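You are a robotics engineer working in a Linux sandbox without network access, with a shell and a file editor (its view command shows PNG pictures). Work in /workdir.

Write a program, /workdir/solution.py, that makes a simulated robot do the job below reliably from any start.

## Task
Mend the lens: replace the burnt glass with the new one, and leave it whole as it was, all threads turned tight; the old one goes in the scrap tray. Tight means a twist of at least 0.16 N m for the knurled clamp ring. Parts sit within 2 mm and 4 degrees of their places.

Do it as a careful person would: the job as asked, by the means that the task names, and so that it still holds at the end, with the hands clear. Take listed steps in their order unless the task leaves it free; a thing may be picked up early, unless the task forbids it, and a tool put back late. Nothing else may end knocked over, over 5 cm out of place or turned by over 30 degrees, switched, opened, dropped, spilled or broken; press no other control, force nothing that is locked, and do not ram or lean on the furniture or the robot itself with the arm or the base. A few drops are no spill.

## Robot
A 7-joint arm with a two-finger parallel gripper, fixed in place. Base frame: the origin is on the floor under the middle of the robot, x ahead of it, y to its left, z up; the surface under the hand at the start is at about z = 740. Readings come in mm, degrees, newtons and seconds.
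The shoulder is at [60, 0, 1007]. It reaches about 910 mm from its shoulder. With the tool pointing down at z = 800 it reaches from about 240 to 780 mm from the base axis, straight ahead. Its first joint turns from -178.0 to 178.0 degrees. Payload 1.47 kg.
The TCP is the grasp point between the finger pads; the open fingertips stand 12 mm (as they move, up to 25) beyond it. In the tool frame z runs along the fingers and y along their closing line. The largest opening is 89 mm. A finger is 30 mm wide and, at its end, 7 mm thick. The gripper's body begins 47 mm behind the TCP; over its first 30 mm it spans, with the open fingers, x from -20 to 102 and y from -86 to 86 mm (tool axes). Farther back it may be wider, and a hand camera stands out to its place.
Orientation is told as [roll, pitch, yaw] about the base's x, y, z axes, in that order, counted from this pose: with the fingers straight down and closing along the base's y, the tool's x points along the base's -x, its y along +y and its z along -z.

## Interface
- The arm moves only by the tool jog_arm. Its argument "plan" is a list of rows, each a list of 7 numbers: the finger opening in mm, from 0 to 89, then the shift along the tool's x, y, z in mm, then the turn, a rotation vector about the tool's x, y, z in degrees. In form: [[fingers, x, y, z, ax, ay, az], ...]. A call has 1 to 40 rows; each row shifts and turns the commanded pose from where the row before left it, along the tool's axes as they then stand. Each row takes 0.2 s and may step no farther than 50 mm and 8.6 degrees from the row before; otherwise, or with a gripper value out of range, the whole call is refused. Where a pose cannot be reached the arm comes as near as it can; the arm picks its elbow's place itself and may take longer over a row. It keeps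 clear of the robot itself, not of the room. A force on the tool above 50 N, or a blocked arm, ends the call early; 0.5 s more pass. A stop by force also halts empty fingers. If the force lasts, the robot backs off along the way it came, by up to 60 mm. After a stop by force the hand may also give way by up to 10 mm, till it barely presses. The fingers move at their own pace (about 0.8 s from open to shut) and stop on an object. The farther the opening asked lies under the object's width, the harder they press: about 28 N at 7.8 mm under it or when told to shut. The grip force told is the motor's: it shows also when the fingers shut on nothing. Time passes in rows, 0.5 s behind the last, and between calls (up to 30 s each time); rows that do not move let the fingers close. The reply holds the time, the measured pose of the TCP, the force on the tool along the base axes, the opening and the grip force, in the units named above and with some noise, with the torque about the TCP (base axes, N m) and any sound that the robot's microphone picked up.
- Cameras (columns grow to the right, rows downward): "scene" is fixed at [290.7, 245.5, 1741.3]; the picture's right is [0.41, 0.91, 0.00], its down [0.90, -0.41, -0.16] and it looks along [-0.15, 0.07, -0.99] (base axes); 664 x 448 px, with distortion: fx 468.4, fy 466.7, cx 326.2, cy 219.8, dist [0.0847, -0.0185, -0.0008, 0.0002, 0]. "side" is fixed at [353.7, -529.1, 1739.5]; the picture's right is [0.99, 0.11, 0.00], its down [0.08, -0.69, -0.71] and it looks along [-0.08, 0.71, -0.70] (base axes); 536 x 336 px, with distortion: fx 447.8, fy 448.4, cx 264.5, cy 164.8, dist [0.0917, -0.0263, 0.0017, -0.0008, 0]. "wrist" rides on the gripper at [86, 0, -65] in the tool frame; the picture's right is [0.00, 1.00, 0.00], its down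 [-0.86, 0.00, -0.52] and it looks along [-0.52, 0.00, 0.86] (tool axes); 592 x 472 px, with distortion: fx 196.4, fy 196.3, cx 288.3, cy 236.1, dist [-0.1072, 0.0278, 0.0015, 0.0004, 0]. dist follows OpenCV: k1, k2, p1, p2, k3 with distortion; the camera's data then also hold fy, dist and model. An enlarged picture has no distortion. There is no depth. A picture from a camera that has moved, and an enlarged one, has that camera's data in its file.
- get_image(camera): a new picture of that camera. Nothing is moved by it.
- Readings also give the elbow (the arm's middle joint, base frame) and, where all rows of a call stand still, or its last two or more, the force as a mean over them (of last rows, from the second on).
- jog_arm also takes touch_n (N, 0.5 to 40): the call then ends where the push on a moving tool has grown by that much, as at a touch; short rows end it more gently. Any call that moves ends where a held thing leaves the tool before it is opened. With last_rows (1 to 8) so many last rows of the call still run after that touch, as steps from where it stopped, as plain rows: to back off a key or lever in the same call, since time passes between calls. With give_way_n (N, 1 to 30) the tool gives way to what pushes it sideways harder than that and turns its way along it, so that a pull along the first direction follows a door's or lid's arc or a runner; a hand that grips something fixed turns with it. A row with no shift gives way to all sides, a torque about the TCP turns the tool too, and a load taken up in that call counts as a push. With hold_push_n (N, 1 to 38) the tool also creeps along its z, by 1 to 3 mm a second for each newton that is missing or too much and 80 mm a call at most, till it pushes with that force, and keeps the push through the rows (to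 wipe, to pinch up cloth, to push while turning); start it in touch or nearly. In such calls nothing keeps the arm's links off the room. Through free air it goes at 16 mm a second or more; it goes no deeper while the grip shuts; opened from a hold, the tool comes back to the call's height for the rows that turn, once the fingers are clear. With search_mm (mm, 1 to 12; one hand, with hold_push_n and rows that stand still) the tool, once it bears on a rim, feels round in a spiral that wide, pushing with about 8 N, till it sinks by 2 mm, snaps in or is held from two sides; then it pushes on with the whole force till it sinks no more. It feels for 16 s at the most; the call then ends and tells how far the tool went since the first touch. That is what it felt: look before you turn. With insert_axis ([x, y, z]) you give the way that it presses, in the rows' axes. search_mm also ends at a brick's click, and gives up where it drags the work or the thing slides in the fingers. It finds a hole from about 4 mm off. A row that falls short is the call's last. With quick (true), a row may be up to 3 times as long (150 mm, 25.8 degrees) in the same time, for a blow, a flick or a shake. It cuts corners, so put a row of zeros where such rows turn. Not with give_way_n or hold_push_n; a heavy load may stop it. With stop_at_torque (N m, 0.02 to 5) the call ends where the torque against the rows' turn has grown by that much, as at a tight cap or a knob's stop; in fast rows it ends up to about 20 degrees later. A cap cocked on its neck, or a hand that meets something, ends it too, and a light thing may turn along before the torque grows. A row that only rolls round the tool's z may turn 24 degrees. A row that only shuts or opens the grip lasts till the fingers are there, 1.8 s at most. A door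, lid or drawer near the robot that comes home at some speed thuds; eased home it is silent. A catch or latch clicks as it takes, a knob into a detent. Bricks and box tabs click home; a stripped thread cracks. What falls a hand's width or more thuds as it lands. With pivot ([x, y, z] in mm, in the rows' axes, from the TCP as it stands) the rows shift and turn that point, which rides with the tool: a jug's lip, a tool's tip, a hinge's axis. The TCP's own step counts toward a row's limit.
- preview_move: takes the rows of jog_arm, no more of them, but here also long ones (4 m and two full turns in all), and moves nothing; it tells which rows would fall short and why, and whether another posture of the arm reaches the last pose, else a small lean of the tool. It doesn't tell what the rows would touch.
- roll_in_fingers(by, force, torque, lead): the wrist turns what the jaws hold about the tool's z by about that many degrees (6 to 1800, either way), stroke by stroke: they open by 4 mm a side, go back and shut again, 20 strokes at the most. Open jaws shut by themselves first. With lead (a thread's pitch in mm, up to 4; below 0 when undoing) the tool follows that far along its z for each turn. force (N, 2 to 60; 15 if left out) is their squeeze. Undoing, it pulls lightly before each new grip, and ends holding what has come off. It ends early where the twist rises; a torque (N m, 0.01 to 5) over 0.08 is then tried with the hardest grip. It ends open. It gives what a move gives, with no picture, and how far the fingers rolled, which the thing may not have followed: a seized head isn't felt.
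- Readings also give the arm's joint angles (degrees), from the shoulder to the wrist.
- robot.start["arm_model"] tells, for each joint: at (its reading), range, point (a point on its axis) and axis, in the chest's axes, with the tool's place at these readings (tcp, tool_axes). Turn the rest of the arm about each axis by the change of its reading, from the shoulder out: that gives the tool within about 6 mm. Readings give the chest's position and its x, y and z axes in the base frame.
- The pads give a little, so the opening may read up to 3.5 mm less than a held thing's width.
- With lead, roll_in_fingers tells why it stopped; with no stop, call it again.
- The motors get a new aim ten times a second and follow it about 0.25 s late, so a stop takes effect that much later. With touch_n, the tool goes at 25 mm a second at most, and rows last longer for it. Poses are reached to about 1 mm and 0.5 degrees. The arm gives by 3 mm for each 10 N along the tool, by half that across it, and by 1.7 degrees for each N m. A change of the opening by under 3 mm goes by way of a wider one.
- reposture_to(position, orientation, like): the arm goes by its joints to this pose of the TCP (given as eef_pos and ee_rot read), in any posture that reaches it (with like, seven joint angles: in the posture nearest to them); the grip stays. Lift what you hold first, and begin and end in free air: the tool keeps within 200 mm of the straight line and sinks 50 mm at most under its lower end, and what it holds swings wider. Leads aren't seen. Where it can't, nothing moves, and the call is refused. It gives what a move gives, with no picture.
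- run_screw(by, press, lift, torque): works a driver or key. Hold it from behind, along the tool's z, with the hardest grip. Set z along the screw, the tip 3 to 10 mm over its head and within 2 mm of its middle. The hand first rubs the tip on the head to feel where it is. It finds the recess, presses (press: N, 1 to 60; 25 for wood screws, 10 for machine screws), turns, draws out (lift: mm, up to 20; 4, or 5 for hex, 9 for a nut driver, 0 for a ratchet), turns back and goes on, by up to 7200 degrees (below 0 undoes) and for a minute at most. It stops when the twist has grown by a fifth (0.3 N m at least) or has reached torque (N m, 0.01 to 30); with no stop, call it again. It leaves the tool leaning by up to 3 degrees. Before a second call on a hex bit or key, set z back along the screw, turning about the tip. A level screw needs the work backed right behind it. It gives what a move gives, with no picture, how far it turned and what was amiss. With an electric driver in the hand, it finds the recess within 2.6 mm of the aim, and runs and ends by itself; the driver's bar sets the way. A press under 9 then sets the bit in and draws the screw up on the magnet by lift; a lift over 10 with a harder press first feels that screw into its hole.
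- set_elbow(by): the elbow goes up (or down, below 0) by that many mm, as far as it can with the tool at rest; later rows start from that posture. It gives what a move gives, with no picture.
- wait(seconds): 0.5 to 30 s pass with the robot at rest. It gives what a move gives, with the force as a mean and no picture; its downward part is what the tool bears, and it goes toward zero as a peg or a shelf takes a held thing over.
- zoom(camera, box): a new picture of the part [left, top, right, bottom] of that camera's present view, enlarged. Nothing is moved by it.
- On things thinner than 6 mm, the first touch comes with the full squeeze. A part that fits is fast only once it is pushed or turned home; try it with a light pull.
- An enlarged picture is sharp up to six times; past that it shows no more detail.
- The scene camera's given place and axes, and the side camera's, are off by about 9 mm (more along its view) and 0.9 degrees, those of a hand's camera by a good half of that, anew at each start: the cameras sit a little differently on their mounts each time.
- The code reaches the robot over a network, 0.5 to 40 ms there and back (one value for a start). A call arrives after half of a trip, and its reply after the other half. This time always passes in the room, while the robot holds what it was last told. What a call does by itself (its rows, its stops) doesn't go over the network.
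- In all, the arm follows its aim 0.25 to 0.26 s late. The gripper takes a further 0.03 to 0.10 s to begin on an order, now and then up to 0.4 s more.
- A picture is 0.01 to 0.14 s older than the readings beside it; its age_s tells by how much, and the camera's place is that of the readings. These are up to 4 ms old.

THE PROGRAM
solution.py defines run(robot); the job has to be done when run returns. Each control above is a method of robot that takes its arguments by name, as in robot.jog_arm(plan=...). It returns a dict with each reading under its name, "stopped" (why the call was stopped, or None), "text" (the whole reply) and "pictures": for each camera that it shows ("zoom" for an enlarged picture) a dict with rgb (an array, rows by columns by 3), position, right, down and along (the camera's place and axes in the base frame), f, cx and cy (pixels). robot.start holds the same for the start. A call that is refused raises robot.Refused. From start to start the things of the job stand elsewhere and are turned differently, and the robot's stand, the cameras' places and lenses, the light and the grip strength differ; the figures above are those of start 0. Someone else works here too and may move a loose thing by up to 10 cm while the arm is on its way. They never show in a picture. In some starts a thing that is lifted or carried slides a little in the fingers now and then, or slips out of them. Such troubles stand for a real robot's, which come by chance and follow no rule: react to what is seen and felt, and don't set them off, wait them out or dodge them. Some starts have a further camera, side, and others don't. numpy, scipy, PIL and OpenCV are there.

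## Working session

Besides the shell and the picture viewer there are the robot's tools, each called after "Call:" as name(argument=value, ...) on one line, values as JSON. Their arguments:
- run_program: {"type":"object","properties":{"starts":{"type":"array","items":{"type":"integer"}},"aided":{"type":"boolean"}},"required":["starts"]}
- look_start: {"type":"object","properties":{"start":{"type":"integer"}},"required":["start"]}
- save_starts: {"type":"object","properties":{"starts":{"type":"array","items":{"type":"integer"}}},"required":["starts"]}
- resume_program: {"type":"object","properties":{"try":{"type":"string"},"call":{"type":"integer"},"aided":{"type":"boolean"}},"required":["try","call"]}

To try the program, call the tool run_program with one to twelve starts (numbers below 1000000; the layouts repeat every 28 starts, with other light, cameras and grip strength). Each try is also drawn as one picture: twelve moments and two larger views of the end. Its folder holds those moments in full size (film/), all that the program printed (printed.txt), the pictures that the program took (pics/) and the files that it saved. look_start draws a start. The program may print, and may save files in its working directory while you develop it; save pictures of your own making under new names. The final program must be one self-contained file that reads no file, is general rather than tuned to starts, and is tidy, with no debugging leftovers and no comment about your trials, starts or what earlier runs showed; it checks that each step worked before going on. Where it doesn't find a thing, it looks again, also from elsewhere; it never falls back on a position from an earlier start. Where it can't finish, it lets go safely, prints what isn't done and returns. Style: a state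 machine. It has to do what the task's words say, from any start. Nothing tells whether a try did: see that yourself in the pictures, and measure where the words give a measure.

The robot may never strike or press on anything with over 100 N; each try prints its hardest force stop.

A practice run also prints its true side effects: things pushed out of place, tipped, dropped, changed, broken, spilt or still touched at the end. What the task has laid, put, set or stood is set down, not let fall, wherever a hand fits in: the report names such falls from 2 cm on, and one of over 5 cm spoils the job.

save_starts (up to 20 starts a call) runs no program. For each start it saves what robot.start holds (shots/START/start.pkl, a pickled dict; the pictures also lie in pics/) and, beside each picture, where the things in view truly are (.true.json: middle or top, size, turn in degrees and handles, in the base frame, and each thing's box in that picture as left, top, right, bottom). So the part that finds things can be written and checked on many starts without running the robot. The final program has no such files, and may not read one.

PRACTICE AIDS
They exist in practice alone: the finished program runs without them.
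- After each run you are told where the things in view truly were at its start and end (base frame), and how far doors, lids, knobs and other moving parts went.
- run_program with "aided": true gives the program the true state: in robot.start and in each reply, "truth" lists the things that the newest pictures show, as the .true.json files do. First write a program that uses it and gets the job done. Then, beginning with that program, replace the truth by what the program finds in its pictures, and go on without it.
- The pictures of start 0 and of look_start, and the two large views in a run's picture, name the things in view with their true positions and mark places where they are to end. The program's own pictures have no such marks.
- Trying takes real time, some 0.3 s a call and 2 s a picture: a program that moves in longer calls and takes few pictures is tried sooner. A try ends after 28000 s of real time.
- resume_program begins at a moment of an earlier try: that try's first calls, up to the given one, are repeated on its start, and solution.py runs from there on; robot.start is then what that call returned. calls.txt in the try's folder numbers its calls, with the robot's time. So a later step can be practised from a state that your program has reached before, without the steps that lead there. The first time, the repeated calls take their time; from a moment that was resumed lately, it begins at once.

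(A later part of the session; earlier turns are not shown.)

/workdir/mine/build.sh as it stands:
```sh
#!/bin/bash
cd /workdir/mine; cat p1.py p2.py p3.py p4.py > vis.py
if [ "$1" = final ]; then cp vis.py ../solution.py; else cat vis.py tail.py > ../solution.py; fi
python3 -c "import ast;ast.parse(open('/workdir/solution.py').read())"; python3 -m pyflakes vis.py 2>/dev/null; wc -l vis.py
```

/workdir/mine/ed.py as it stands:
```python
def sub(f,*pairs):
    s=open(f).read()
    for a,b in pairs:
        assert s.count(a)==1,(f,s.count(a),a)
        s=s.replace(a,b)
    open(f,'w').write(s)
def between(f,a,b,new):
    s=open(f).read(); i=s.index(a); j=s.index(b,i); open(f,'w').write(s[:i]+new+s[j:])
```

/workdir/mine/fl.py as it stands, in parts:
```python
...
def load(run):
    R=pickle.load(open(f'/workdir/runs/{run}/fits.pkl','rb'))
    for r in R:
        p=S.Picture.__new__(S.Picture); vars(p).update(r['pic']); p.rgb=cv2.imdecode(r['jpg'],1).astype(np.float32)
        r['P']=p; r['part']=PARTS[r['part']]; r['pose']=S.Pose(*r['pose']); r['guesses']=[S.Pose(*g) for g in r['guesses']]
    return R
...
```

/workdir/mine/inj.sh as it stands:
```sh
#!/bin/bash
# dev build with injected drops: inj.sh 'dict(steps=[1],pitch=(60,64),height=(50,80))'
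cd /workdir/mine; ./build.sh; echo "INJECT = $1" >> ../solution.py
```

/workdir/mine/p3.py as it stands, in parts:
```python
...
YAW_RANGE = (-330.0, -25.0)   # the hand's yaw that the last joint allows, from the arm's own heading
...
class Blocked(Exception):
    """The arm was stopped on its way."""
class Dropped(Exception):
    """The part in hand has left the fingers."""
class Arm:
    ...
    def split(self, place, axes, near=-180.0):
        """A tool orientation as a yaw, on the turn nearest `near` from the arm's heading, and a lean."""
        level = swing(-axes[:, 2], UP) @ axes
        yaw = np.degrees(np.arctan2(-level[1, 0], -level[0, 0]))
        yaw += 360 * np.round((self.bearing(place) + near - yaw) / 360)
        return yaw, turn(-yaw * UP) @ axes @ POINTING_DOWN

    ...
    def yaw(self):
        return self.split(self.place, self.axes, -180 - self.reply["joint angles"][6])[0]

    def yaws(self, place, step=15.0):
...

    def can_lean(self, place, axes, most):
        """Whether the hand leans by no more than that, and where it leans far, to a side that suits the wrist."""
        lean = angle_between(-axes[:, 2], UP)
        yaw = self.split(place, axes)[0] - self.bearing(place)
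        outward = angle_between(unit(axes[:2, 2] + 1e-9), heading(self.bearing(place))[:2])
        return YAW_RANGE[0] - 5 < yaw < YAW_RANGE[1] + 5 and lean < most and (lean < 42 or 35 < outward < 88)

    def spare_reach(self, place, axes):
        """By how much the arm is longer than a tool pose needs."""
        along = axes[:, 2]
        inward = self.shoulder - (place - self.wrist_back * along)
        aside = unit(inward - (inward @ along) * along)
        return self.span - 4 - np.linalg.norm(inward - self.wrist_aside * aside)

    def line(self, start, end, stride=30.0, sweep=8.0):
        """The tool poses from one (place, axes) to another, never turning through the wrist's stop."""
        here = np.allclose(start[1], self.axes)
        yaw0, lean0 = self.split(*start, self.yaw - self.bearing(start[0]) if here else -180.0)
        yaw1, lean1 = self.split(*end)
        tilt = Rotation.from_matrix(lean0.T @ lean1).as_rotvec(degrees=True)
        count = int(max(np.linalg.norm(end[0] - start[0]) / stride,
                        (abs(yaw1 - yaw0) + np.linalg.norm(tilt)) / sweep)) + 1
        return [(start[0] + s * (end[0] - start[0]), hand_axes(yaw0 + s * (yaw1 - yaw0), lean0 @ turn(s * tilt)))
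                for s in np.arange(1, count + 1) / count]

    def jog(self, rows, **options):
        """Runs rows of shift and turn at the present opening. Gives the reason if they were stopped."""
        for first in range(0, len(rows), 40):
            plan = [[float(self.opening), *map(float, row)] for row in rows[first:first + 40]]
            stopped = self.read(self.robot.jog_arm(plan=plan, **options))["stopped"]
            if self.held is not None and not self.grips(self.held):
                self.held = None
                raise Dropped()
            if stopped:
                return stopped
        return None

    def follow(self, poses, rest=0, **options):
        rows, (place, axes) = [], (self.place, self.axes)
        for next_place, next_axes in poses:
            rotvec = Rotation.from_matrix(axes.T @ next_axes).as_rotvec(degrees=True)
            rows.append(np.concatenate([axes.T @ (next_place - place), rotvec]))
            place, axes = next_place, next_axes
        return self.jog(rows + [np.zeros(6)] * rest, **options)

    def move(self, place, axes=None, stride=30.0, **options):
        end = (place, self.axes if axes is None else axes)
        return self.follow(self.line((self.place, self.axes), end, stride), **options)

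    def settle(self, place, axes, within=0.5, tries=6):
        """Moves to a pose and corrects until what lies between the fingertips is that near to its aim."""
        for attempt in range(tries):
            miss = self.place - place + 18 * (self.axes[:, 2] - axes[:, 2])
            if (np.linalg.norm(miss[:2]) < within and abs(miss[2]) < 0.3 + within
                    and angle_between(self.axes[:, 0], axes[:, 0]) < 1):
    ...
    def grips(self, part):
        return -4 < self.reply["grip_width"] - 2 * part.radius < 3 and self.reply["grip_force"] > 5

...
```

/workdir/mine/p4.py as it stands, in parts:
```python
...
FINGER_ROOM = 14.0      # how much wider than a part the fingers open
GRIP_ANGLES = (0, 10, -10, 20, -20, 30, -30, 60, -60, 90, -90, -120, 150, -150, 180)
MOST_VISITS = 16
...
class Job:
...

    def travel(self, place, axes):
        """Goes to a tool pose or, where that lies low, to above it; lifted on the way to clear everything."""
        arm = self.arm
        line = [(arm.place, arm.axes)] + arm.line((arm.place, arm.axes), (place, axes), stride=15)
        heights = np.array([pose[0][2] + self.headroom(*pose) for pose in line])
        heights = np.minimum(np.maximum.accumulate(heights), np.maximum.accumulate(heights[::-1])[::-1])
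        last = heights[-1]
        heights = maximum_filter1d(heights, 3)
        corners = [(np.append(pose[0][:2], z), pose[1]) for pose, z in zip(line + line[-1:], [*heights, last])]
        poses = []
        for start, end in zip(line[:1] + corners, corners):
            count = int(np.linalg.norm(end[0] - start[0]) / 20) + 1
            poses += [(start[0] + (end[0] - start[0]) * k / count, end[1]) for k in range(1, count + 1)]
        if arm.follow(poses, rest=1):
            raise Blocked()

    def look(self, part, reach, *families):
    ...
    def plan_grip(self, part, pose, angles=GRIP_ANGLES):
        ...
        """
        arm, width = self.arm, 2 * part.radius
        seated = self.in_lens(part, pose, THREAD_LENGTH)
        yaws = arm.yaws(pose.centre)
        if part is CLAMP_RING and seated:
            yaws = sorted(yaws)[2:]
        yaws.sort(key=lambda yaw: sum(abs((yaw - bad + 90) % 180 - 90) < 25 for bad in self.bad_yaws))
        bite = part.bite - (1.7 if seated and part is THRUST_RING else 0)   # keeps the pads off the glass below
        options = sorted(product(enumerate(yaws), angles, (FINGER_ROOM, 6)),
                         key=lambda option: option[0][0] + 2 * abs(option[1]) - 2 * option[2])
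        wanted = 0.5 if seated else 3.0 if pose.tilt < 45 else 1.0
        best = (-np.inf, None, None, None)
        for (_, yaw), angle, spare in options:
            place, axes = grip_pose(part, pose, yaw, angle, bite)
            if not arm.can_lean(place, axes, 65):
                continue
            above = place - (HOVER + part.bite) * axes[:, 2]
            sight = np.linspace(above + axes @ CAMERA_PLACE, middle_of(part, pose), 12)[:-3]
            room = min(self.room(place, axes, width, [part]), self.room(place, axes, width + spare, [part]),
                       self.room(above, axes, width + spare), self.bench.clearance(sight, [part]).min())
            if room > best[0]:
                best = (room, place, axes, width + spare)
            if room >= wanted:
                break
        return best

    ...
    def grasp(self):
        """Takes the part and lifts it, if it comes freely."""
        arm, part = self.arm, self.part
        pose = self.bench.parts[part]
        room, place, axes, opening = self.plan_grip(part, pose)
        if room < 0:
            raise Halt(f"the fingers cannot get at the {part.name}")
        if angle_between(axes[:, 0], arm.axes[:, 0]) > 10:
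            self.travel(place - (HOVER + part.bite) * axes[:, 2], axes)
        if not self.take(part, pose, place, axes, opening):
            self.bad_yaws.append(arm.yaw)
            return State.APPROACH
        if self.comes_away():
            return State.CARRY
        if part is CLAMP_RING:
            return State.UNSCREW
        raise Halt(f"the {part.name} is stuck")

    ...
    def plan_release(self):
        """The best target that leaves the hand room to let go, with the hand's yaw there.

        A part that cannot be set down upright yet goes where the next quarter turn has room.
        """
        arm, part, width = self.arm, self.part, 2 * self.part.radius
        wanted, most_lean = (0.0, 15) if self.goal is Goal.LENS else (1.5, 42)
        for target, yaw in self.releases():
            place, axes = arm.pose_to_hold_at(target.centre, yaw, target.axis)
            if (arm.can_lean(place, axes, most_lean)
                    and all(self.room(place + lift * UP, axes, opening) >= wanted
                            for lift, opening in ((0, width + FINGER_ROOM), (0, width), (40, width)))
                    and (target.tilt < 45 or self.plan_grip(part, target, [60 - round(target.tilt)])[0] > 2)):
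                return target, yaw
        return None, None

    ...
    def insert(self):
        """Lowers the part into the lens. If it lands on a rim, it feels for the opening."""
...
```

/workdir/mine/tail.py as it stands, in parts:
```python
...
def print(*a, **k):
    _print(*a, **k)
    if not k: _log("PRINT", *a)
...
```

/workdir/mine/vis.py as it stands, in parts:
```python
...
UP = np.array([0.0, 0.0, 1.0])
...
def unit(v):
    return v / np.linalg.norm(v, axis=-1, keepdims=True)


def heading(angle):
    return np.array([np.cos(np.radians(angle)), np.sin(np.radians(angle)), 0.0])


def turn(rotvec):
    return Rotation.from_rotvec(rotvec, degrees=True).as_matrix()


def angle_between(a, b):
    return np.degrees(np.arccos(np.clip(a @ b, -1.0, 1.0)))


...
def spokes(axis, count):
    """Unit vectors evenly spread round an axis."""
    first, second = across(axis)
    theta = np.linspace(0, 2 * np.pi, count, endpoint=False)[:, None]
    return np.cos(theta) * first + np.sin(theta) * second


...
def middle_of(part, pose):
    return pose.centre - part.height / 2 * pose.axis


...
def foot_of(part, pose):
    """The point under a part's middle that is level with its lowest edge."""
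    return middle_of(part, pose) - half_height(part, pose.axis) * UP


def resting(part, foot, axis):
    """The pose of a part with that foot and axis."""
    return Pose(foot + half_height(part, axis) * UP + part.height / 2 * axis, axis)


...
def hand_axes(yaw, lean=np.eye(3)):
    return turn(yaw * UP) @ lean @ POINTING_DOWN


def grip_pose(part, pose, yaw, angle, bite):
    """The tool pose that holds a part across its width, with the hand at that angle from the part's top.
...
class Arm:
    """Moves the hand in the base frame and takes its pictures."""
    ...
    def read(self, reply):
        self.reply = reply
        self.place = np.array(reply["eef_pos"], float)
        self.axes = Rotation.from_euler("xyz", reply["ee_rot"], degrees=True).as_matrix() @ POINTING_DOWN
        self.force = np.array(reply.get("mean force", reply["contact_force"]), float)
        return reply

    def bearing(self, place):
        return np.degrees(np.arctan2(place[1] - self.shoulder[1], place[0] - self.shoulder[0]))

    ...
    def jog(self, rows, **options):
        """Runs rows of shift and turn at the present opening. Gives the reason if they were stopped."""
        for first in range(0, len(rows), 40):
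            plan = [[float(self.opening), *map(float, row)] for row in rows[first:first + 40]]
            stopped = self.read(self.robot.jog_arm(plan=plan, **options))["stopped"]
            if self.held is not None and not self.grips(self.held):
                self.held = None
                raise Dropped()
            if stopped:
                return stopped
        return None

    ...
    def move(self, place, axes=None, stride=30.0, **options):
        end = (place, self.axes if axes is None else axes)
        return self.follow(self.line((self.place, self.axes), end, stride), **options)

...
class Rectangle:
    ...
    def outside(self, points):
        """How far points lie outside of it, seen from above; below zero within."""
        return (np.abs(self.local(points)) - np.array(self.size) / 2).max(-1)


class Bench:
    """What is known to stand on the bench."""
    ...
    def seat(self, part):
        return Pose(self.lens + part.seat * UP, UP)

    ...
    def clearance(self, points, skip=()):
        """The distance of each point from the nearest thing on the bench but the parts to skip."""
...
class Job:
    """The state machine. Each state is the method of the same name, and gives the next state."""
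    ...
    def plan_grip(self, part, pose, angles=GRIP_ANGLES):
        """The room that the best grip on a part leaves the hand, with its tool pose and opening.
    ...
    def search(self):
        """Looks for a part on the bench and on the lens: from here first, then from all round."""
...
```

View /workdir/mine/a.png

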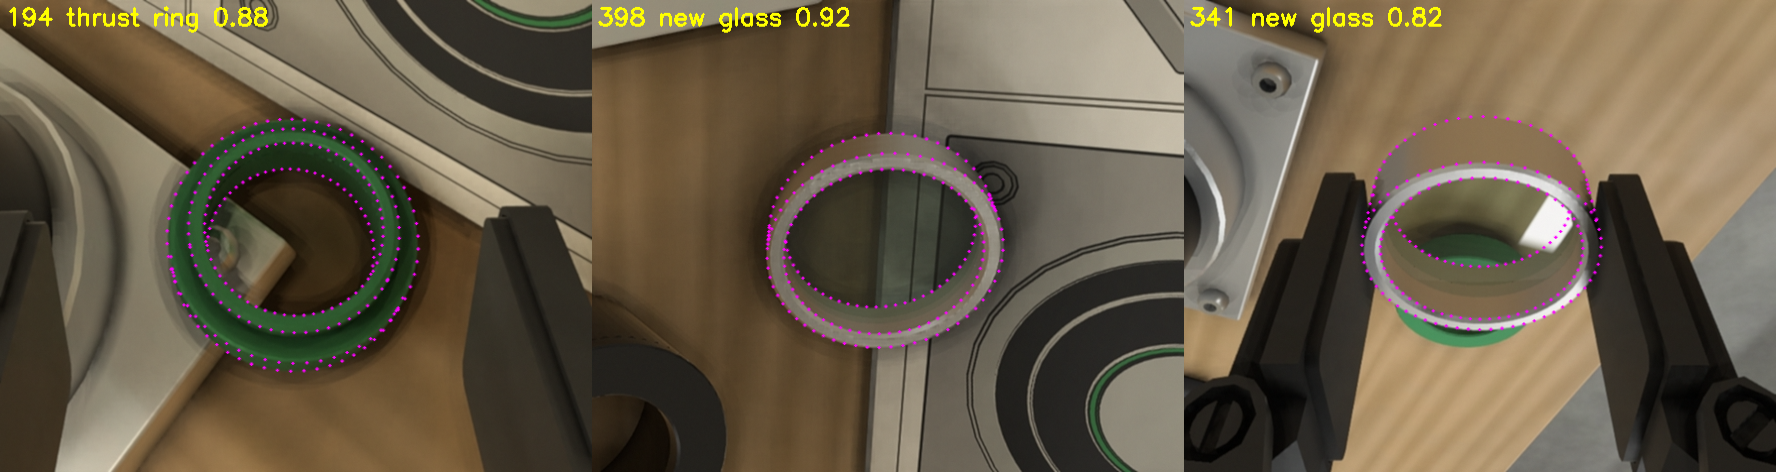

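```bash
cd /workdir/mine && head -c 700 ../runs/018_start32/calls.txt; echo; grep -n 'out of reach' ../runs/018_start32/log.txt | head -3 | cut -c1-420;  awk '/INJECT new/{f=1} f' ../runs/018_start32/log.txt | grep -v 'FIT\|zoom\|BENCH' | head -14 | cut -c1-330; grep -l preview ../runs/*/calls.txt | head; grep -h -A3 'preview\|fall short\|falls short' ../runs/00*/printed.txt | head -20; grep -c 'out of reach' ../runs/01[2-8]*/log.txt | grep -v ':0'
```

```text
1 5.1 s jog_arm
2 5.1 s get_image
3 5.8 s zoom
4 8.0 s jog_arm
5 8.1 s zoom
6 9.7 s jog_arm
7 9.7 s zoom
8 12.9 s jog_arm
9 13.0 s zoom
10 15.9 s jog_arm
11 16.0 s zoom
12 17.5 s jog_arm
13 17.6 s zoom
14 20.8 s jog_arm
15 20.8 s zoom
16 22.4 s jog_arm
17 23.3 s jog_arm
18 27.0 s jog_arm
19 27.8 s jog_arm
20 29.1 s jog_arm
21 36.7 s jog_arm
22 36.7 s get_image
23 39.8 s zoom
24 41.4 s jog_arm
25 49.0 s jog_arm
26 49.0 s zoom
27 50.9 s jog_arm
28 52.8 s jog_arm
29 53.5 s jog_arm
30 54.2 s jog_arm
31 55.0 s jog_arm
32 55.7 s jog_arm
33 56.5 s jog_arm
34 58.4 s jog_arm
35 59.8 s jog_arm
36 60.5 s jog_arm
37 62.1 s jog_arm
38 69.2 s jog_arm
39 70.9 s jog_arm
40 71.6 s jog_arm
41 73.2 s jog_arm
4
263:  168 jog_ {'rows': 34, 'g': 89.0, 'd': [78.2, -0.9, -79.8, 90.8, -62.3, -150.8]} t318.4 p[226.7, 335.1, 968.6] r[0.1, 32.6, -58.7] F[-0.4, -0.3, 0.4] Mz0.0 w88.6 g0.1 j7 -175.6 out of reach, approached as far as the arm can: row 17 (row 17: joint 1, 6, 7 at its end (1 is at the shoulder); short by 4.0 mm and 6.0 degrees)
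272:  172 jog_ {'rows': 18, 'g': 52.0, 'd': [-147.9, 80.3, 122.9, 10.0, -24.5, -81.0]} t325.8 p[226.7, 335.0, 968.5] r[0.2, 32.5, -58.7] F[-0.2, 0.2, -0.1] Mz0.03 w52.2 g0.1 j7 -175.5 out of reach, approached as far as the arm can: row 2 (row 2: joint 1, 6, 7 at its end (1 is at the shoulder); short by 12.0 mm and 6.0 degrees)
276:  174 jog_ {'rows': 18, 'g': 52.0, 'd': [-148.4, 79.6, 122.8, 9.8, -24.2, -81.1]} t328.1 p[226.1, 334.4, 968.5] r[0.4, 32.0, -58.6] F[0.2, 1.0, 0.2] Mz0.03 w52.2 g0.0 j7 -175.2 out of reach, approached as far as the arm can: row 2 (row 2: joint 1, 6, 7 at its end (1 is at the shoulder); short by 11.0 mm and 6.0 degrees)
    INJECT new glass [248. 332. 834.] 62
  161 jog_ {'rows': 6, 'g': 62.0, 'd': [0.0, 0.0, 0.0, 0.0, 0.0, 0.0]} t303.6 p[237.0, 324.9, 842.2] r[-0.1, 62.1, -147.5] F[-0.02, -0.08, 0.03] Mz0.0 w61.8 g0.1 j7 12.1 
      TRUTH new glass [255.0, 336.0, 832.0] -> [380.0, 407.0, 759.0] tilt 146 yaw -21.0
      TRUTH knurled clamp ring [348.0, 333.0, 756.0] -> [350.0, 333.0, 756.0] tilt 0 yaw 132.0
PRINT The new glass slipped out of the fingers.
STATE search new glass LENS cpu 24
  162 jog_ {'rows': 2, 'g': 89.0, 'd': [0.0, 0.0, 0.0, 0.0, 0.0, 0.0]} t304.9 p[237.0, 324.9, 842.2] r[-0.1, 62.1, -147.5] F[0.12, 0.0, 0.01] Mz0.0 w88.6 g0.1 j7 12.1 
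  163 jog_ {'rows': 5, 'g': 89.0, 'd': [60.0, -0.1, -31.8, -0.0, -0.0, 0.0]} t306.5 p[236.2, 323.0, 910.7] r[-0.2, 62.2, -147.4] F[0.3, -0.6, 0.2] Mz0.02 w88.6 g0.1 j7 -6.4 
  164 get_image {'camera': 'wrist'}
  168 jog_ {'rows': 34, 'g': 89.0, 'd': [78.2, -0.9, -79.8, 90.8, -62.3, -150.8]} t318.4 p[226.7, 335.1, 968.6] r[0.1, 32.6, -58.7] F[-0.4, -0.3, 0.4] Mz0.0 w88.6 g0.1 j7 -175.6 out of reach, approached as far as the arm can: row 17 (row 17: joint 1, 6, 7 at its end (1 is at the shoulder); short by 4.0 mm and 6.0 degrees)
  169 get_image {'camera': 'wrist'}
STATE approach new glass LENS cpu 35
  171 jog_ {'rows': 2, 'g': 52.0, 'd': [0.0, 0.0, 0.0, 0.0, 0.0, 0.0]} t324.8 p[226.8, 335.0, 968.5] r[0.2, 32.5, -58.7] F[0.09, -0.18, -0.03] Mz0.0 w52.2 g0.0 j7 -175.5 
  172 jog_ {'rows': 18, 'g': 52.0, 'd': [-147.9, 80.3, 122.9, 10.0, -24.5, -81.0]} t325.8 p[226.7, 335.0, 968.5] r[0.2, 32.5, -58.7] F[-0.2, 0.2, -0.1] Mz0.03 w52.2 g0.1 j7 -175.5 out of reach, approached as far as the arm can: row 2 (row 2: joint 1, 6, 7 at its end (1 is at the shoulder); short by 12.0 mm and 6.0 degrees)
../runs/017_start28/log.txt:4
../runs/017_start31/log.txt:2
../runs/018_start32/log.txt:197
../runs/018_start35/log.txt:104
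```

```bash
cd /workdir && python3 - <<'EOF'
import pickle,glob
s=pickle.load(open(sorted(glob.glob('shots/*/start.pkl'))[0],'rb'))
print(s['arm_model']); print([k for k in s]); print(s['joint angles'])
for f in sorted(glob.glob('shots/*/start.pkl')):
    s=pickle.load(open(f,'rb')); print(f,s['joint angles'],s['eef_pos'],s['chest position'],s['elbow'])
EOF
```

```text
{'at': [98.3, -0.71, 0.95, 96.41, 0.01, 84.29, -80.74], 'range': [[-175.0, 175.0], [-116.0, 118.0], [-175.0, 175.0], [-3.0, 181.0], [-175.0, 175.0], [-95.0, 178.0], [-175.0, 175.0]], 'point': [[60.0, 0.0, 0.0], [60.0, 0.0, 0.0], [60.5, -3.6, 293.0], [52.1, 48.2, 293.6], [-4.0, 392.2, 336.7], [-4.0, 392.2, 336.7], [-16.2, 467.2, 239.7]], 'axis': [[0.0, 0.0, 1.0], [-0.9895, -0.1444, 0.0], [0.0018, -0.0123, 0.9999], [-0.987, -0.1609, -0.0002], [-0.16, 0.9821, -0.0993], [-0.987, -0.1608, -0.0001], [0.0001, 0.0001, -1.0]], 'slides': [False, False, False, False, False, False, False], 'tcp': [-16.2, 467.2, 89.9], 'tool_axes': [[-1.0, 0.0001, -0.0001], [0.0001, 1.0, 0.0001], [0.0001, 0.0001, -1.0]]}
['stopped', 'text', 't', 'eef_pos', 'ee_rot', 'contact_force', 'moment', 'grip_width', 'grip_force', 'joint angles', 'elbow', 'chest position', 'chest axes', 'pictures', 'arm_model']
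[98.3, -0.7, 1.0, 96.4, 0.0, 84.3, -80.7]
shots/0/start.pkl [98.3, -0.7, 1.0, 96.4, 0.0, 84.3, -80.7] [-16.3, 467.2, 1096.9] [-0.1, -0.1, 1007.1] [50.4, 45.6, 1301.4]
shots/1/start.pkl [52.5, -27.0, 0.4, 128.4, 0.2, 78.6, -127.2] [264.9, 272.2, 1053.3] [0.0, 0.0, 1007.0] [6.8, -69.9, 1289.9]
shots/10/start.pkl [65.7, -32.8, -27.1, 117.7, -14.3, 92.1, -138.1] [354.6, 144.5, 1119.1] [-0.1, -0.1, 1007.0] [35.2, -118.8, 1281.2]
shots/11/start.pkl [81.1, -9.6, 0.5, 105.8, 0.1, 83.8, -98.4] [122.3, 423.3, 1098.0] [-0.0, -0.0, 1007.1] [62.1, 4.6, 1303.2]
shots/12/start.pkl [43.2, -8.9, -12.9, 118.7, -2.1, 70.0, -148.9] [436.8, 211.7, 1012.9] [-0.1, -0.0, 1007.1] [75.3, -4.3, 1305.3]
shots/13/start.pkl [76.9, -2.2, 0.2, 108.6, 0.0, 73.6, -102.9] [164.5, 456.1, 1032.3] [-0.0, 0.0, 1007.0] [68.5, 40.7, 1301.7]
shots/2/start.pkl [69.9, -32.5, -30.5, 116.9, -15.8, 91.8, -137.1] [363.1, 146.9, 1117.1] [-0.1, -0.1, 1007.0] [44.7, -121.4, 1280.8]
shots/28/start.pkl [70.0, 5.9, 0.2, 100.3, 0.0, 73.8, -109.8] [232.4, 478.9, 1025.0] [0.0, 0.1, 1007.1] [86.6, 78.3, 1293.1]
shots/29/start.pkl [107.6, -19.7, 0.5, 111.7, 0.2, 88.0, -72.0] [-56.0, 353.4, 1119.1] [-0.1, -0.0, 1007.1] [74.4, -44.5, 1300.3]
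shots/3/start.pkl [91.0, -10.0, 0.9, 103.8, 0.1, 86.2, -88.1] [45.6, 423.6, 1112.5] [0.2, -0.0, 1007.0] [59.1, 1.5, 1305.2]
shots/30/start.pkl [107.7, 10.2, 0.9, 92.6, -0.2, 77.2, -71.4] [-108.6, 503.3, 1038.5] [-0.0, -0.1, 1007.0] [29.7, 101.6, 1285.3]
shots/31/start.pkl [98.7, -21.3, 0.6, 118.9, 0.2, 82.4, -80.8] [-0.3, 363.1, 1083.9] [-0.3, -0.1, 1007.0] [68.8, -55.7, 1299.4]
shots/32/start.pkl [37.9, 1.3, 1.8, 102.4, 0.0, 76.3, -140.3] [434.5, 310.4, 1046.4] [0.1, -0.1, 1006.9] [104.4, 38.3, 1298.9]
shots/33/start.pkl [37.9, -10.2, -0.2, 114.0, 0.0, 76.2, -142.3] [398.0, 260.8, 1051.2] [0.1, 0.0, 1007.0] [61.3, -1.1, 1306.0]
shots/34/start.pkl [57.1, -18.2, -36.9, 122.3, -11.3, 72.8, -155.1] [450.6, 104.8, 1023.1] [0.3, -0.2, 1006.9] [57.1, -61.4, 1297.9]
shots/35/start.pkl [68.5, -38.8, -37.6, 127.3, -22.5, 85.6, -140.7] [380.4, 93.1, 1059.4] [0.1, -0.1, 1006.9] [32.6, -153.9, 1263.0]
shots/36/start.pkl [96.6, -12.9, 1.2, 122.8, 0.3, 70.1, -82.3] [3.4, 406.5, 1013.5] [-0.2, -0.0, 1007.0] [60.6, -15.3, 1306.4]
shots/37/start.pkl [56.6, -7.0, 0.2, 114.4, 0.0, 72.6, -123.2] [301.9, 370.4, 1029.0] [0.1, 0.1, 1007.0] [70.8, 11.7, 1302.4]
shots/38/start.pkl [59.4, -40.6, -26.8, 134.1, -17.3, 83.7, -139.6] [340.1, 111.3, 1048.6] [-0.1, -0.1, 1007.3] [1.0, -150.3, 1260.1]
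shots/39/start.pkl [97.8, -9.4, 0.8, 102.4, 0.1, 87.0, -81.4] [-4.4, 420.7, 1117.6] [0.2, 0.0, 1007.1] [57.7, 4.7, 1304.9]
shots/4/start.pkl [67.9, -38.0, -36.5, 124.6, -21.5, 87.7, -141.4] [380.8, 92.0, 1075.5] [-0.0, 0.0, 1007.1] [32.4, -146.8, 1263.5]
shots/40/start.pkl [62.0, -36.8, -28.7, 132.9, -16.9, 80.8, -138.9] [352.9, 128.8, 1040.6] [0.1, 0.0, 1006.9] [15.9, -134.5, 1270.3]
shots/41/start.pkl [88.2, -5.8, 0.2, 108.1, 0.0, 77.6, -91.6] [72.8, 449.6, 1059.4] [-0.2, -0.1, 1006.9] [62.3, 20.2, 1302.7]
shots/5/start.pkl [82.8, -41.6, -44.0, 113.8, -27.7, 97.7, -137.1] [397.2, 80.5, 1118.4] [-0.1, -0.1, 1007.1] [76.5, -166.0, 1253.5]
shots/56/start.pkl [75.1, -0.7, 0.7, 102.2, 0.0, 78.5, -104.2] [176.7, 461.1, 1061.5] [0.1, 0.0, 1007.0] [71.4, 48.0, 1301.9]
shots/57/start.pkl [65.5, -23.4, 0.0, 119.2, 0.0, 84.3, -114.5] [207.9, 324.1, 1092.9] [0.0, -0.0, 1007.0] [30.6, -61.7, 1299.1]
shots/6/start.pkl [34.8, 1.4, 3.2, 106.4, -0.1, 72.2, -142.0] [442.8, 298.4, 1021.0] [0.0, 0.1, 1007.0] [106.4, 34.4, 1298.9]
shots/61/start.pkl [57.1, -30.3, -22.9, 121.5, -11.4, 86.9, -142.3] [363.0, 145.7, 1094.6] [-0.2, -0.1, 1006.9] [19.6, -97.4, 1284.3]
shots/63/start.pkl [70.3, -21.9, -35.1, 114.1, -12.5, 84.3, -141.6] [408.1, 174.9, 1089.3] [-0.1, -0.1, 1007.0] [64.4, -73.6, 1294.8]
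shots/64/start.pkl [48.9, -1.2, 2.4, 102.6, 0.0, 78.5, -128.8] [356.5, 369.3, 1062.1] [-0.1, 0.0, 1006.9] [84.6, 36.4, 1299.1]
shots/67/start.pkl [36.4, -8.6, -0.4, 111.7, -0.1, 76.9, -144.0] [412.4, 255.4, 1055.6] [-0.1, -0.1, 1007.2] [65.2, 4.0, 1306.5]
shots/7/start.pkl [72.0, 1.9, 0.1, 100.7, 0.0, 77.4, -107.9] [210.0, 465.7, 1052.2] [0.1, 0.1, 1006.9] [81.9, 58.9, 1299.3]
shots/8/start.pkl [93.4, -17.8, 0.8, 111.9, 0.2, 85.8, -85.9] [31.3, 382.6, 1107.8] [0.0, -0.1, 1007.1] [61.1, -42.4, 1305.0]
shots/9/start.pkl [42.2, -12.6, -3.1, 113.8, -0.7, 78.8, -140.7] [383.6, 258.9, 1067.3] [0.1, -0.0, 1007.0] [54.1, -11.1, 1305.3]
```

```bash
cd /workdir/mine && cp vis.py ../solution.py && cat >> ../solution.py <<'EOF'

def run(robot):
    arm = Arm(robot)
    J = lambda: np.round(arm.reply["joint angles"]).astype(int).tolist()
    def rows(poses):
        out, (place, axes) = [], (arm.place, arm.axes)
        for p, a in poses:
            out.append([89.0, *map(float, axes.T @ (p - place)), *map(float, Rotation.from_matrix(axes.T @ a).as_rotvec(degrees=True))]); place, axes = p, a
        return out
    b = arm.bearing(arm.place) + 25
    first = True
    for r in (380, 520):
        P = np.append((arm.shoulder + r * heading(b))[:2], 830)
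        for off, pitch in ((40, 60), (60, 60), (85, 60), (110, 60), (-60, 60), (0, 60), (60, -30), (120, -30), (140, -30), (-120,-30)):
            yaw = b - 180 + off
            arm.move(P, hand_axes(yaw)); j0 = J()
            ax = hand_axes(yaw) @ turn([0, pitch, 0])
            pv = robot.preview_move(plan=rows([(P, ax)]))
            if first: print({k: v for k, v in pv.items() if k != "pictures"})
            out = angle_between(unit(ax[:2, 2]), heading(b)[:2])
            arm.move(P, ax, rest=1); j1 = J(); miss = np.linalg.norm(arm.place - P); t = arm.reply["text"]
            if "out of reach" in t: print("   PV", {k: v for k, v in pv.items() if k != "pictures"}, "\n   stopped:", arm.reply["stopped"], [k for k in arm.reply])
            arm.move(P, hand_axes(yaw), rest=1)
            print(r, off, pitch, "out", round(out), j0, j1, round(miss), J(), round(np.linalg.norm(arm.place - P)))
            first = False
            q = arm.reply["joint angles"]
            if abs(q[4]) > 60 or abs(q[2]) > 40:
                arm.read(robot.set_elbow(by=300)); print("    elbow", J(), arm.reply["text"][:80].replace("\n", "|"))
            q = arm.reply["joint angles"]
            if abs(q[4]) > 60:
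                arm.move(arm.place + 150 * UP)
                arm.read(robot.reposture_to(position=robot.start["eef_pos"], orientation=robot.start["ee_rot"], like=robot.start["joint angles"])); print("    repost", J())
EOF
```

```text
(no output)
```

Call:
run_program(starts=[35])

```text
start 35: the program ran to its end; ended at 134 s after 80 calls; force stops 0; side effects: none; picture: runs/019_start35/film.png
truly, at the start (base frame, mm): new glass middle [166.0, 688.0, 753.0], turned -46.0 degrees; green thrust ring middle [364.0, 619.0, 824.0], turned -45.0 degrees; knurled clamp ring middle [364.0, 619.0, 819.0], turned -45.0 degrees; burnt glass middle [364.0, 619.0, 814.0], turned -45.0 degrees; lens scrap top [593.0, 417.0, 744.0], turned -56.0 degrees
truly, at the end (base frame, mm): new glass middle [166.0, 688.0, 753.0], turned -46.0 degrees; green thrust ring middle [364.0, 619.0, 824.0], turned -45.0 degrees; knurled clamp ring middle [364.0, 619.0, 819.0], turned -45.0 degrees; burnt glass middle [364.0, 619.0, 814.0], turned -45.0 degrees; lens scrap top [593.0, 417.0, 744.0], turned -56.0 degrees; scrap tray middle [593.0, 417.0, 752.0], turned -56.0 degrees; lens leaflet middle [469.0, 751.0, 873.0], turned -46.0 degrees; rubber pad middle [218.0, 695.0, 744.0], turned -50.0 degrees
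{'stopped': None, 'text': 'every row is in reach', 'every row is in reach': ''}
380 40 60 out 40 [61, -4, -20, 146, -2, 38, -38] [106, -32, -87, 159, 97, 23, -162] 0 [60, -4, -19, 146, -2, 37, -38] 0
380 60 60 out 60 [60, -4, -19, 146, -2, 37, -58] [56, 9, -43, 149, 81, 68, -153] 1 [59, -4, -17, 146, -2, 37, -58] 1
380 85 60 out 85 [59, -3, -18, 146, -1, 38, -84] [45, 20, -33, 133, 62, 83, -156] 1 [62, -4, -22, 146, -2, 37, -84] 0
380 110 60 out 110 [63, -4, -22, 146, -2, 37, -108] [43, 31, -28, 114, 47, 95, -161] 1 [66, -4, -25, 146, -2, 37, -108] 2
380 -60 60 out 60 [54, -3, -13, 146, -1, 37, 61] [59, 6, 11, 150, -79, 63, 152] 1 [51, -4, -10, 146, -1, 37, 61] 1
380 0 60 out 0 [52, -3, -11, 146, -1, 37, 0] [17, 32, 24, 173, 3, -83, -13] 0 [69, -4, -28, 146, -3, 37, 3] 1
380 60 -30 out 120 [70, -4, -29, 146, -3, 37, -58] [81, 12, -29, 129, -19, 62, -37] 0 [74, -4, -32, 146, -4, 38, -57] 0
380 120 -30 out 60 [74, -4, -33, 146, -4, 37, -118] [70, -5, -19, 152, -57, 37, -62] 1 [72, -4, -31, 146, -3, 37, -118] 1
380 140 -30 out 40 [72, -4, -31, 146, -3, 38, -138] [66, -10, -21, 157, -71, 25, -73] 1 [77, -4, -36, 146, -4, 37, -137] 1
380 -120 -30 out 60 [56, -4, -15, 146, -1, 37, 121] [59, -6, -28, 152, 52, 33, 66] 0 [54, -3, -13, 146, -2, 37, 121] 1
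520 40 60 out 40 [42, 20, -1, 116, 0, 45, -40] [6, 18, 22, 134, 105, 41, -150] 1 [41, 20, 0, 116, 0, 44, -40] 0
520 60 60 out 60 [38, 20, 4, 116, -2, 45, -59] [-2, 26, 26, 125, 74, 50, -141] 1 [36, 20, 6, 116, -2, 45, -59] 1
520 85 60 out 85 [32, 20, 10, 116, -4, 45, -82] [0, 37, 24, 107, 47, 68, -135] 1 [33, 20, 8, 116, -4, 44, -82] 1
520 110 60 out 110 [29, 20, 13, 115, -6, 45, -106] [6, 51, 22, 81, 29, 90, -135] 1 [30, 20, 12, 116, -6, 45, -106] 0
520 -60 60 out 60 [54, 20, -13, 115, 7, 45, 55] [100, 30, -44, 126, -68, 42, 138] 1 [55, 20, -14, 115, 6, 45, 56] 1
520 0 60 out 0 [45, 20, -4, 116, 2, 44, -2] [30, 31, 12, 150, 3, -60, -7] 1 [54, 20, -14, 116, 6, 45, -4] 0
520 60 -30 out 120 [44, 20, -3, 115, 2, 45, -62] [59, 34, -10, 95, -18, 72, -43] 1 [45, 20, -4, 115, 2, 45, -62] 1
520 120 -30 out 60 [35, 20, 7, 116, -3, 44, -118] [54, 16, -6, 125, -47, 37, -74] 1 [37, 20, 4, 116, -2, 44, -119] 1
520 140 -30 out 40 [34, 20, 8, 116, -4, 45, -137] [52, 13, -8, 132, -55, 22, -88] 1 [34, 20, 8, 116, -4, 45, -137] 1
520 -120 -30 out 60 [73, 23, -34, 115, 18, 46, 108] [54, 18, -22, 124, 56, 42, 69] 1 [73, 23, -34, 115, 18, 46, 108] 1
```

```bash
cd /workdir/mine && cat > /tmp/e6.py <<'EOF'
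import sys; sys.path.insert(0,'/workdir/mine')
from ed import *
between('p3.py','    def can_lean(self','    def spare_reach','''    def can_lean(self, place, axes, most):
        """Whether the hand leans by no more than that, and where it leans far, not towards the robot."""
        lean = angle_between(-axes[:, 2], UP)
        yaw = self.split(place, axes)[0] - self.bearing(place)
        outward = angle_between(unit(axes[:2, 2] + 1e-9), heading(self.bearing(place))[:2])
        return YAW_RANGE[0] - 5 < yaw < YAW_RANGE[1] + 5 and lean < most and (lean < 42 or outward < 110)

    def reaches(self, place, axes):
        """Whether the joints allow a leaning hand to come down to a pose from above."""
        if angle_between(-axes[:, 2], UP) < 20:
            return True
        way = self.line((self.place, self.axes), (place + 60 * UP, axes), stride=150, sweep=30) + [(place, axes)]
        return "every row is in reach" in self.robot.preview_move(plan=self.plan(self.rows(way)))["text"]

''')
between('p3.py','    def line(self','    def move(self','''    def line(self, start, end, stride=30.0, sweep=8.0):
        """The tool poses from one (place, axes) to another, never turning through the wrist's stop.

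        The hand turns and travels upright, since the wrist may flip over if it does so while it leans.
        """
        yaw0, lean0 = self.split(*start, self.yaw - self.bearing(start[0]))
        yaw1, lean1 = self.split(*end)
        corners = [(start[0], yaw0, lean0), (end[0], yaw1, lean1)]
        if abs(yaw1 - yaw0) > 15 or np.linalg.norm((end[0] - start[0])[:2]) > 90:
            corners[1:1] = [(place, yaw, np.eye(3)) for place, yaw, lean in corners if lean[2, 2] < 0.98]
        poses = []
        for (place0, yaw0, lean0), (place1, yaw1, lean1) in zip(corners, corners[1:]):
            tilt = Rotation.from_matrix(lean0.T @ lean1).as_rotvec(degrees=True)
            count = int(max(np.linalg.norm(place1 - place0) / stride,
                            (abs(yaw1 - yaw0) + np.linalg.norm(tilt)) / sweep)) + 1
            poses += [(place0 + s * (place1 - place0), hand_axes(yaw0 + s * (yaw1 - yaw0), lean0 @ turn(s * tilt)))
                      for s in np.arange(1, count + 1) / count]
        return poses

    def rows(self, poses):
        """The shifts and turns that take the tool through those poses."""
        return [np.append(axes.T @ (next_place - place), Rotation.from_matrix(axes.T @ next_axes).as_rotvec(degrees=True))
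                for (place, axes), (next_place, next_axes) in zip([(self.place, self.axes)] + poses, poses)]

    def plan(self, rows):
        return [[float(self.opening), *map(float, row)] for row in rows]

    def jog(self, rows, **options):
        """Runs rows of shift and turn at the present opening. Gives the reason if they were stopped."""
        for first in range(0, len(rows), 40):
            stopped = self.read(self.robot.jog_arm(plan=self.plan(rows[first:first + 40]), **options))["stopped"]
            if self.held is not None and not self.grips(self.held):
                self.held = None
                raise Dropped()
            if stopped:
                return stopped
        return None

    def follow(self, poses, rest=0, **options):
        return self.jog(self.rows(poses) + [np.zeros(6)] * rest, **options)

    def is_at(self, place, axes):
        return np.linalg.norm(self.place - place) < 8 and angle_between(self.axes[:, 2], axes[:, 2]) < 5

    def untangle(self):
        """Lifts the hand and takes the arm back, by its joints, to the posture that it began in."""
        start = self.robot.start
        self.move(np.append(self.place[:2], start["eef_pos"][2]))
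        self.read(self.robot.reposture_to(position=start["eef_pos"], orientation=start["ee_rot"],
                                          like=start["joint angles"]))

''')
sub('p3.py',
("""    def line(self, start, end, stride=30.0, sweep=8.0):
        \"\"\"The tool poses from one (place, axes) to another, never turning through the wrist's stop.
""","""    def line(self, place, axes, stride=30.0, sweep=8.0):
        \"\"\"The tool poses on the way to one, never turning through the wrist's stop.
"""),
("""        yaw0, lean0 = self.split(*start, self.yaw - self.bearing(start[0]))
        yaw1, lean1 = self.split(*end)
        corners = [(start[0], yaw0, lean0), (end[0], yaw1, lean1)]
        if abs(yaw1 - yaw0) > 15 or np.linalg.norm((end[0] - start[0])[:2]) > 90:
            corners[1:1] = [(place, yaw, np.eye(3)) for place, yaw, lean in corners if lean[2, 2] < 0.98]
""","""        corners = [(self.place, self.yaw, self.split(self.place, self.axes)[1]), (place, *self.split(place, axes))]
        if abs(corners[1][1] - self.yaw) > 15 or np.linalg.norm((place - self.place)[:2]) > 90:
            corners[1:1] = [(point, yaw, np.eye(3)) for point, yaw, lean in corners if lean[2, 2] < 0.98]
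"""),
("self.line((self.place, self.axes), (place + 60 * UP, axes), stride=150, sweep=30)","self.line(place + 60 * UP, axes, stride=150, sweep=30)"),
("""        end = (place, self.axes if axes is None else axes)
        return self.follow(self.line((self.place, self.axes), end, stride), **options)
""","""        return self.follow(self.line(place, self.axes if axes is None else axes, stride), **options)
"""),
("""        return self.split(self.place, self.axes, -180 - self.reply["joint angles"][6])[0]
""","""        joints = self.reply["joint angles"]
        return self.split(self.place, self.axes, -180 - joints[6] - joints[4] * np.cos(np.radians(joints[5])))[0]
"""))
between('p4.py','    def travel(self','        heights = np.array','''    def route(self, place, axes):
        """The way to a tool pose or, where that lies low, to above it; lifted to clear everything."""
        line = [(self.arm.place, self.arm.axes)] + self.arm.line(place, axes, stride=15)
''')
sub('p4.py',
("""        if arm.follow(poses, rest=1):
            raise Blocked()
""","""        return poses

    def travel(self, place, axes):
        \"\"\"Follows the route to a tool pose. If the arm falls short, it tries once more from its first posture.\"\"\"
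        for again in (False, True):
            if again:
                self.arm.untangle()
            poses = self.route(place, axes)
            if self.arm.follow(poses, rest=1):
                raise Blocked()
            if self.arm.is_at(*poses[-1]):
                break
"""),
("""            if room > best[0]:
                best = (room, place, axes, width + spare)
            if room >= wanted:
                break
""","""            if room > best[0] and (room < -3 or arm.reaches(place, axes)):
                best = (room, place, axes, width + spare)
            if best[0] >= wanted:
                break
"""),
("""                    and (target.tilt < 45""","""                    and arm.reaches(place, axes)
                    and (target.tilt < 45"""))
EOF
python3 /tmp/e6.py && ./build.sh && cat t6.py | head -50; grep BENCH ../runs/018_start28/log.txt | tail -1; grep 'LENS \[' ../runs/018_start28/log.txt
```

```text
1500 vis.py
import sys,glob,os,re; sys.path.insert(0,'/workdir/mine')
import numpy as np, vis as S, fl
from multiprocessing import Pool
def sup(pic,part,pose,reach,tol):
    e=S.Edges(pic,S.contrast_image(pic,1,.9),part,pose,reach)
    o,t,w=S.outline(part,pose,pic.place)
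    sh=np.abs(((e.pixels-pic.project(pose.centre+o))*e.normals).sum(1))
    return (e.weights*(sh<max(tol*e.scale,.8))).sum()/w.sum()
OPT=((.6,.35),(.8,.5),(1.,.7))
def job(run):
    rng=np.random.default_rng(0); out=[]
    for r in fl.load(run):
        if r['pose'].support<.5: continue
        out.append((1,r['part'].name,[sup(r['P'],r['part'],r['pose'],*o) for o in OPT],run,r['n']))
        if r['n']<20: continue
        for part in (S.NEW_GLASS,S.THRUST_RING,S.CLAMP_RING):
            if part.radius==r['part'].radius and (part is S.THRUST_RING)==(r['part'] is S.THRUST_RING): continue
            c=r['pose'].centre+rng.uniform(-15,15,3)
            G=[S.Pose(c,S.UP)]+[S.Pose(c,S.turn(14*S.heading(a))@S.UP) for a in range(0,360,90)]
            p=S.fit_part(r['P'],part,G,20)
            if S.looks_like(part,r['P'],p) and np.linalg.norm(p.centre-c)<55: out.append((0,part.name,[sup(r['P'],part,p,*o) for o in OPT],run,r['n'],r['part'].name))
    return out
runs=[os.path.basename(d) for d in sorted(glob.glob('/workdir/runs/01[3-9]*'))]
O=sum(Pool(4).map(job,runs),[])
for name in ('new glass','thrust ring','clamp ring'):
    T=np.array([o[2] for o in O if o[0] and o[1]==name]); F=np.array([o[2] for o in O if not o[0] and o[1]==name]).reshape(-1,3)
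    print(name,'true min',T.min(0).round(2),'2%',np.percentile(T,2,axis=0).round(2),'false',len(F),len(F) and (F.max(0).round(2),np.percentile(F,90,axis=0).round(2)))
    print([ (np.round(o[2],2).tolist(),)+o[3:] for o in sorted([o for o in O if not o[0] and o[1]==name],key=lambda o:-o[2][0])[:3]])
    BENCH ('plate', ([258.0, 442.0], 46.5)) ('card', ([331.0, 607.0], 48.0)) ('tray', ([380.0, 174.0], 154.5)) ('pad', ([126.0, 544.0], 45.0))
    LENS [258.23 442.   740.  ] mount [-2.59 -4.6  -1.35 -0.15 -0.02  0.06]
```

```bash
cd /workdir/mine && cat > t11.py <<'EOF'
import sys,pickle,re; sys.path.insert(0,'.')
import numpy as np, vis as S, fl
class R:
    def __init__(s): s.start=pickle.load(open('/workdir/shots/0/start.pkl','rb'))
    def preview_move(s,plan): assert len(plan)<=40; return {'text':'every row is in reach'}
def job_of(run):
    L=open(f'/workdir/runs/{run}/log.txt').read(); j=S.Job(R())
    lens=np.array(re.search(r'LENS \[(.*?)\]',L)[1].split(),float); b=j.bench=S.Bench(lens+95*S.UP)
    line=[l for l in L.split('\n') if 'BENCH' in l][-1]
    for n,x,y,a in re.findall(r"\('(\w+)', \(\[(.*?), (.*?)\], (.*?)\)\)",line):
        setattr(b,n,S.Rectangle(np.array([float(x),float(y),740]),float(a),dict(plate=S.PLATE_SIZE,pad=S.PAD_SIZE,tray=S.TRAY_SIZE,card=(S.CARD_DEPTH,S.CARD_LENGTH))[n]))
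    return j
if __name__=='__main__':
    j=job_of('018_start28'); j.bench.parts={S.NEW_GLASS:j.bench.seat(S.NEW_GLASS)}
    pose=fl.load('018_start28')[-1]['pose']; j.bench.parts[S.THRUST_RING]=pose
    print(pose)
    for a in (0,)+S.GRIP_ANGLES+(120,135,-135,165,-165):
        r,p,ax,o=j.plan_grip(S.THRUST_RING,pose,[a])
        if p is not None: print(a,round(r,1),np.round(p),np.round(ax[:,2],2),o)
EOF
python3 t11.py
```

```text
Pose(centre=array([336.41499814, 437.18106831, 746.29638545]), axis=array([-0.27683731,  0.00848281, -0.96087936]), support=np.float64(0.8810906233665573))
-120 -6.0 [344. 427. 772.] [-0.14  0.87 -0.47] 52.0
150 -6.6 [339. 434. 777.] [ 0.18  0.25 -0.95] 60.0
-150 -9.8 [338. 437. 778.] [ 0.24  0.01 -0.97] 52.0
180 -18.4 [344. 437. 773.] [-0.28  0.01 -0.96] 60.0
120 -19.4 [336. 432. 775.] [ 0.59  0.42 -0.69] 60.0
135 -16.3 [337. 433. 776.] [ 0.4   0.35 -0.85] 60.0
-135 -6.8 [342. 429. 774.] [-0.01  0.69 -0.73] 52.0
165 0.0 [342. 435. 775.] [-0.05  0.13 -0.99] 52.0
-165 -30.8 [344. 434. 774.] [-0.27  0.27 -0.93] 60.0
```

```bash
cd /workdir/mine && cat > t12.py <<'EOF'
from t11 import *
from multiprocessing import Pool
def settle(b,part,foot,axis):
    """lowest pose with that axis which clears everything"""
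    for lift in np.arange(0,30,.5):
        p=S.resting(part,foot+lift*S.UP,axis)
        pts=np.concatenate([p.centre+z*p.axis+r*S.spokes(p.axis,48) for i,o,l,h in part.walls for r in (i,o) for z in (l,h)])
        if b.clearance(pts,[part]).min()>-.3: return p
def one(a):
    run,seed=a; j=job_of(run); b=j.bench; rng=np.random.default_rng(seed)
    part=[S.THRUST_RING,S.CLAMP_RING,S.NEW_GLASS][seed%3]; b.parts={S.OLD_GLASS:b.seat(S.OLD_GLASS)}
    for _ in range(100):
        foot=b.lens+rng.uniform(60,150)*S.heading(rng.uniform(0,360))
        if b.card.outside(foot)<12: continue
        kind=rng.choice(['up','down','side'],p=[.4,.4,.2])
        if part.is_glass and kind=='down': kind='up'
        base={'up':S.UP,'down':-S.UP,'side':S.heading(rng.uniform(0,360))}[kind]
        c=[settle(b,part,foot,S.turn(t*s)@base) for t in ((0,) if kind=='side' else (0,8,16,24,32)) for s in (S.spokes(S.UP,8) if t else [S.UP])]
        c=[p for p in c if p]
        if not c: continue
        p=min(c,key=lambda p:S.middle_of(part,p)[2])
        if S.foot_of(part,p)[2]>749.5: continue
        b.parts[part]=p
        return run,part.name,kind,round(p.tilt),round(float(j.plan_grip(part,p)[0]),1),round(float(b.card.outside(foot))),round(float(b.plate.outside(foot)))
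if __name__=='__main__':
    runs=['014_start37','014_start38','014_start40','014_start57','014_start58','015_start63','015_start64','015_start84']
    O=[o for o in Pool(2).map(one,[(runs[i%8],i) for i in range(150)]) if o]
    for k in ('up','down','side'):
        r=np.array([o[4] for o in O if o[2]==k]); print(k,len(r),'<0:',(r<0).sum(),'<-2:',(r<-2).sum())
    for o in O:
        if o[4]<0: print(o[1:])
EOF
time python3 t12.py
```

```text
up 88 <0: 3 <-2: 2
down 36 <0: 1 <-2: 0
side 26 <0: 4 <-2: 4
('new glass', np.str_('side'), 90, -9.9, 61, 18)
('thrust ring', np.str_('side'), 90, -2.2, 151, 17)
('clamp ring', np.str_('side'), 90, -12.3, 85, 21)
('new glass', np.str_('up'), 16, -1.4, 19, 11)
('new glass', np.str_('side'), 90, -5.5, 19, 28)
('thrust ring', np.str_('up'), 32, -2.6, 16, 19)
('thrust ring', np.str_('down'), 180, -1.2, 29, 28)
('new glass', np.str_('up'), 32, -9.0, 30, -3)
real	0m58.141s
user	1m53.364s
sys	0m0.390s
```

```bash
cd /workdir/mine && cat > /tmp/e7.py <<'EOF'
import sys; sys.path.insert(0,'/workdir/mine')
from ed import *
sub('p4.py',
("GRIP_ANGLES = (0, 10, -10, 20, -20, 30, -30, 60, -60, 90, -90, -120, 150, -150, 180)",
 "GRIP_ANGLES = (0, 10, -10, 20, -20, 30, -30, 60, -60, 90, -90, -120, -135, 150, -150, 165, -165, 180)"),
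("""        options = sorted(product(enumerate(yaws), angles, (FINGER_ROOM, 6)),
                         key=lambda option: option[0][0] + 2 * abs(option[1]) - 2 * option[2])
""","""        options = sorted(product(enumerate(yaws), angles, (FINGER_ROOM, 6), (0,) if seated else (0, 2.5)),
                         key=lambda option: option[0][0] + 2 * abs(option[1]) - 2 * option[2] + 40 * option[3])
"""),
("""        for (_, yaw), angle, spare in options:
            place, axes = grip_pose(part, pose, yaw, angle, bite)
""","""        for (_, yaw), angle, spare, raised in options:
            place, axes = grip_pose(part, pose, yaw, angle, bite)
            place = place + raised * UP
"""),
("        if room < 0:\n","        if room < -2.5:\n"))
EOF
python3 /tmp/e7.py && ./build.sh && time python3 t12.py && python3 t11.py
```

```text
1501 vis.py
up 88 <0: 2 <-2: 1
down 36 <0: 0 <-2: 0
side 26 <0: 4 <-2: 3
('new glass', np.str_('side'), 90, -9.9, 61, 18)
('thrust ring', np.str_('side'), 90, -0.9, 151, 17)
('clamp ring', np.str_('side'), 90, -11.0, 85, 21)
('new glass', np.str_('side'), 90, -5.2, 19, 28)
('thrust ring', np.str_('up'), 32, -0.1, 16, 19)
('new glass', np.str_('up'), 32, -8.7, 30, -3)
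Pose(centre=array([336.41499814, 437.18106831, 746.29638545]), axis=array([-0.27683731,  0.00848281, -0.96087936]), support=np.float64(0.8810906233665573))
-120 -4.9 [344. 427. 775.] [-0.14  0.87 -0.47] 52.0
-135 -6.8 [342. 429. 774.] [-0.01  0.69 -0.73] 52.0
150 -5.2 [339. 434. 780.] [ 0.18  0.25 -0.95] 60.0
-150 -8.7 [338. 437. 780.] [ 0.24  0.01 -0.97] 52.0
165 1.1 [342. 435. 777.] [-0.05  0.13 -0.99] 52.0
-165 -29.7 [344. 434. 777.] [-0.27  0.27 -0.93] 60.0
180 -17.3 [344. 437. 775.] [-0.28  0.01 -0.96] 60.0
120 -19.4 [336. 432. 775.] [ 0.59  0.42 -0.69] 60.0
135 -13.8 [337. 433. 778.] [ 0.4   0.35 -0.85] 60.0
-135 -6.8 [342. 429. 774.] [-0.01  0.69 -0.73] 52.0
165 1.1 [342. 435. 777.] [-0.05  0.13 -0.99] 52.0
-165 -29.7 [344. 434. 777.] [-0.27  0.27 -0.93] 60.0
real	1m8.175s
user	2m9.238s
sys	0m0.404s
```

```bash
cd /workdir/mine && ./inj.sh 'dict(steps=[3,4,5],pitch=(50,64),height=(55,90),here=0)'
```

```text
1501 vis.py
```

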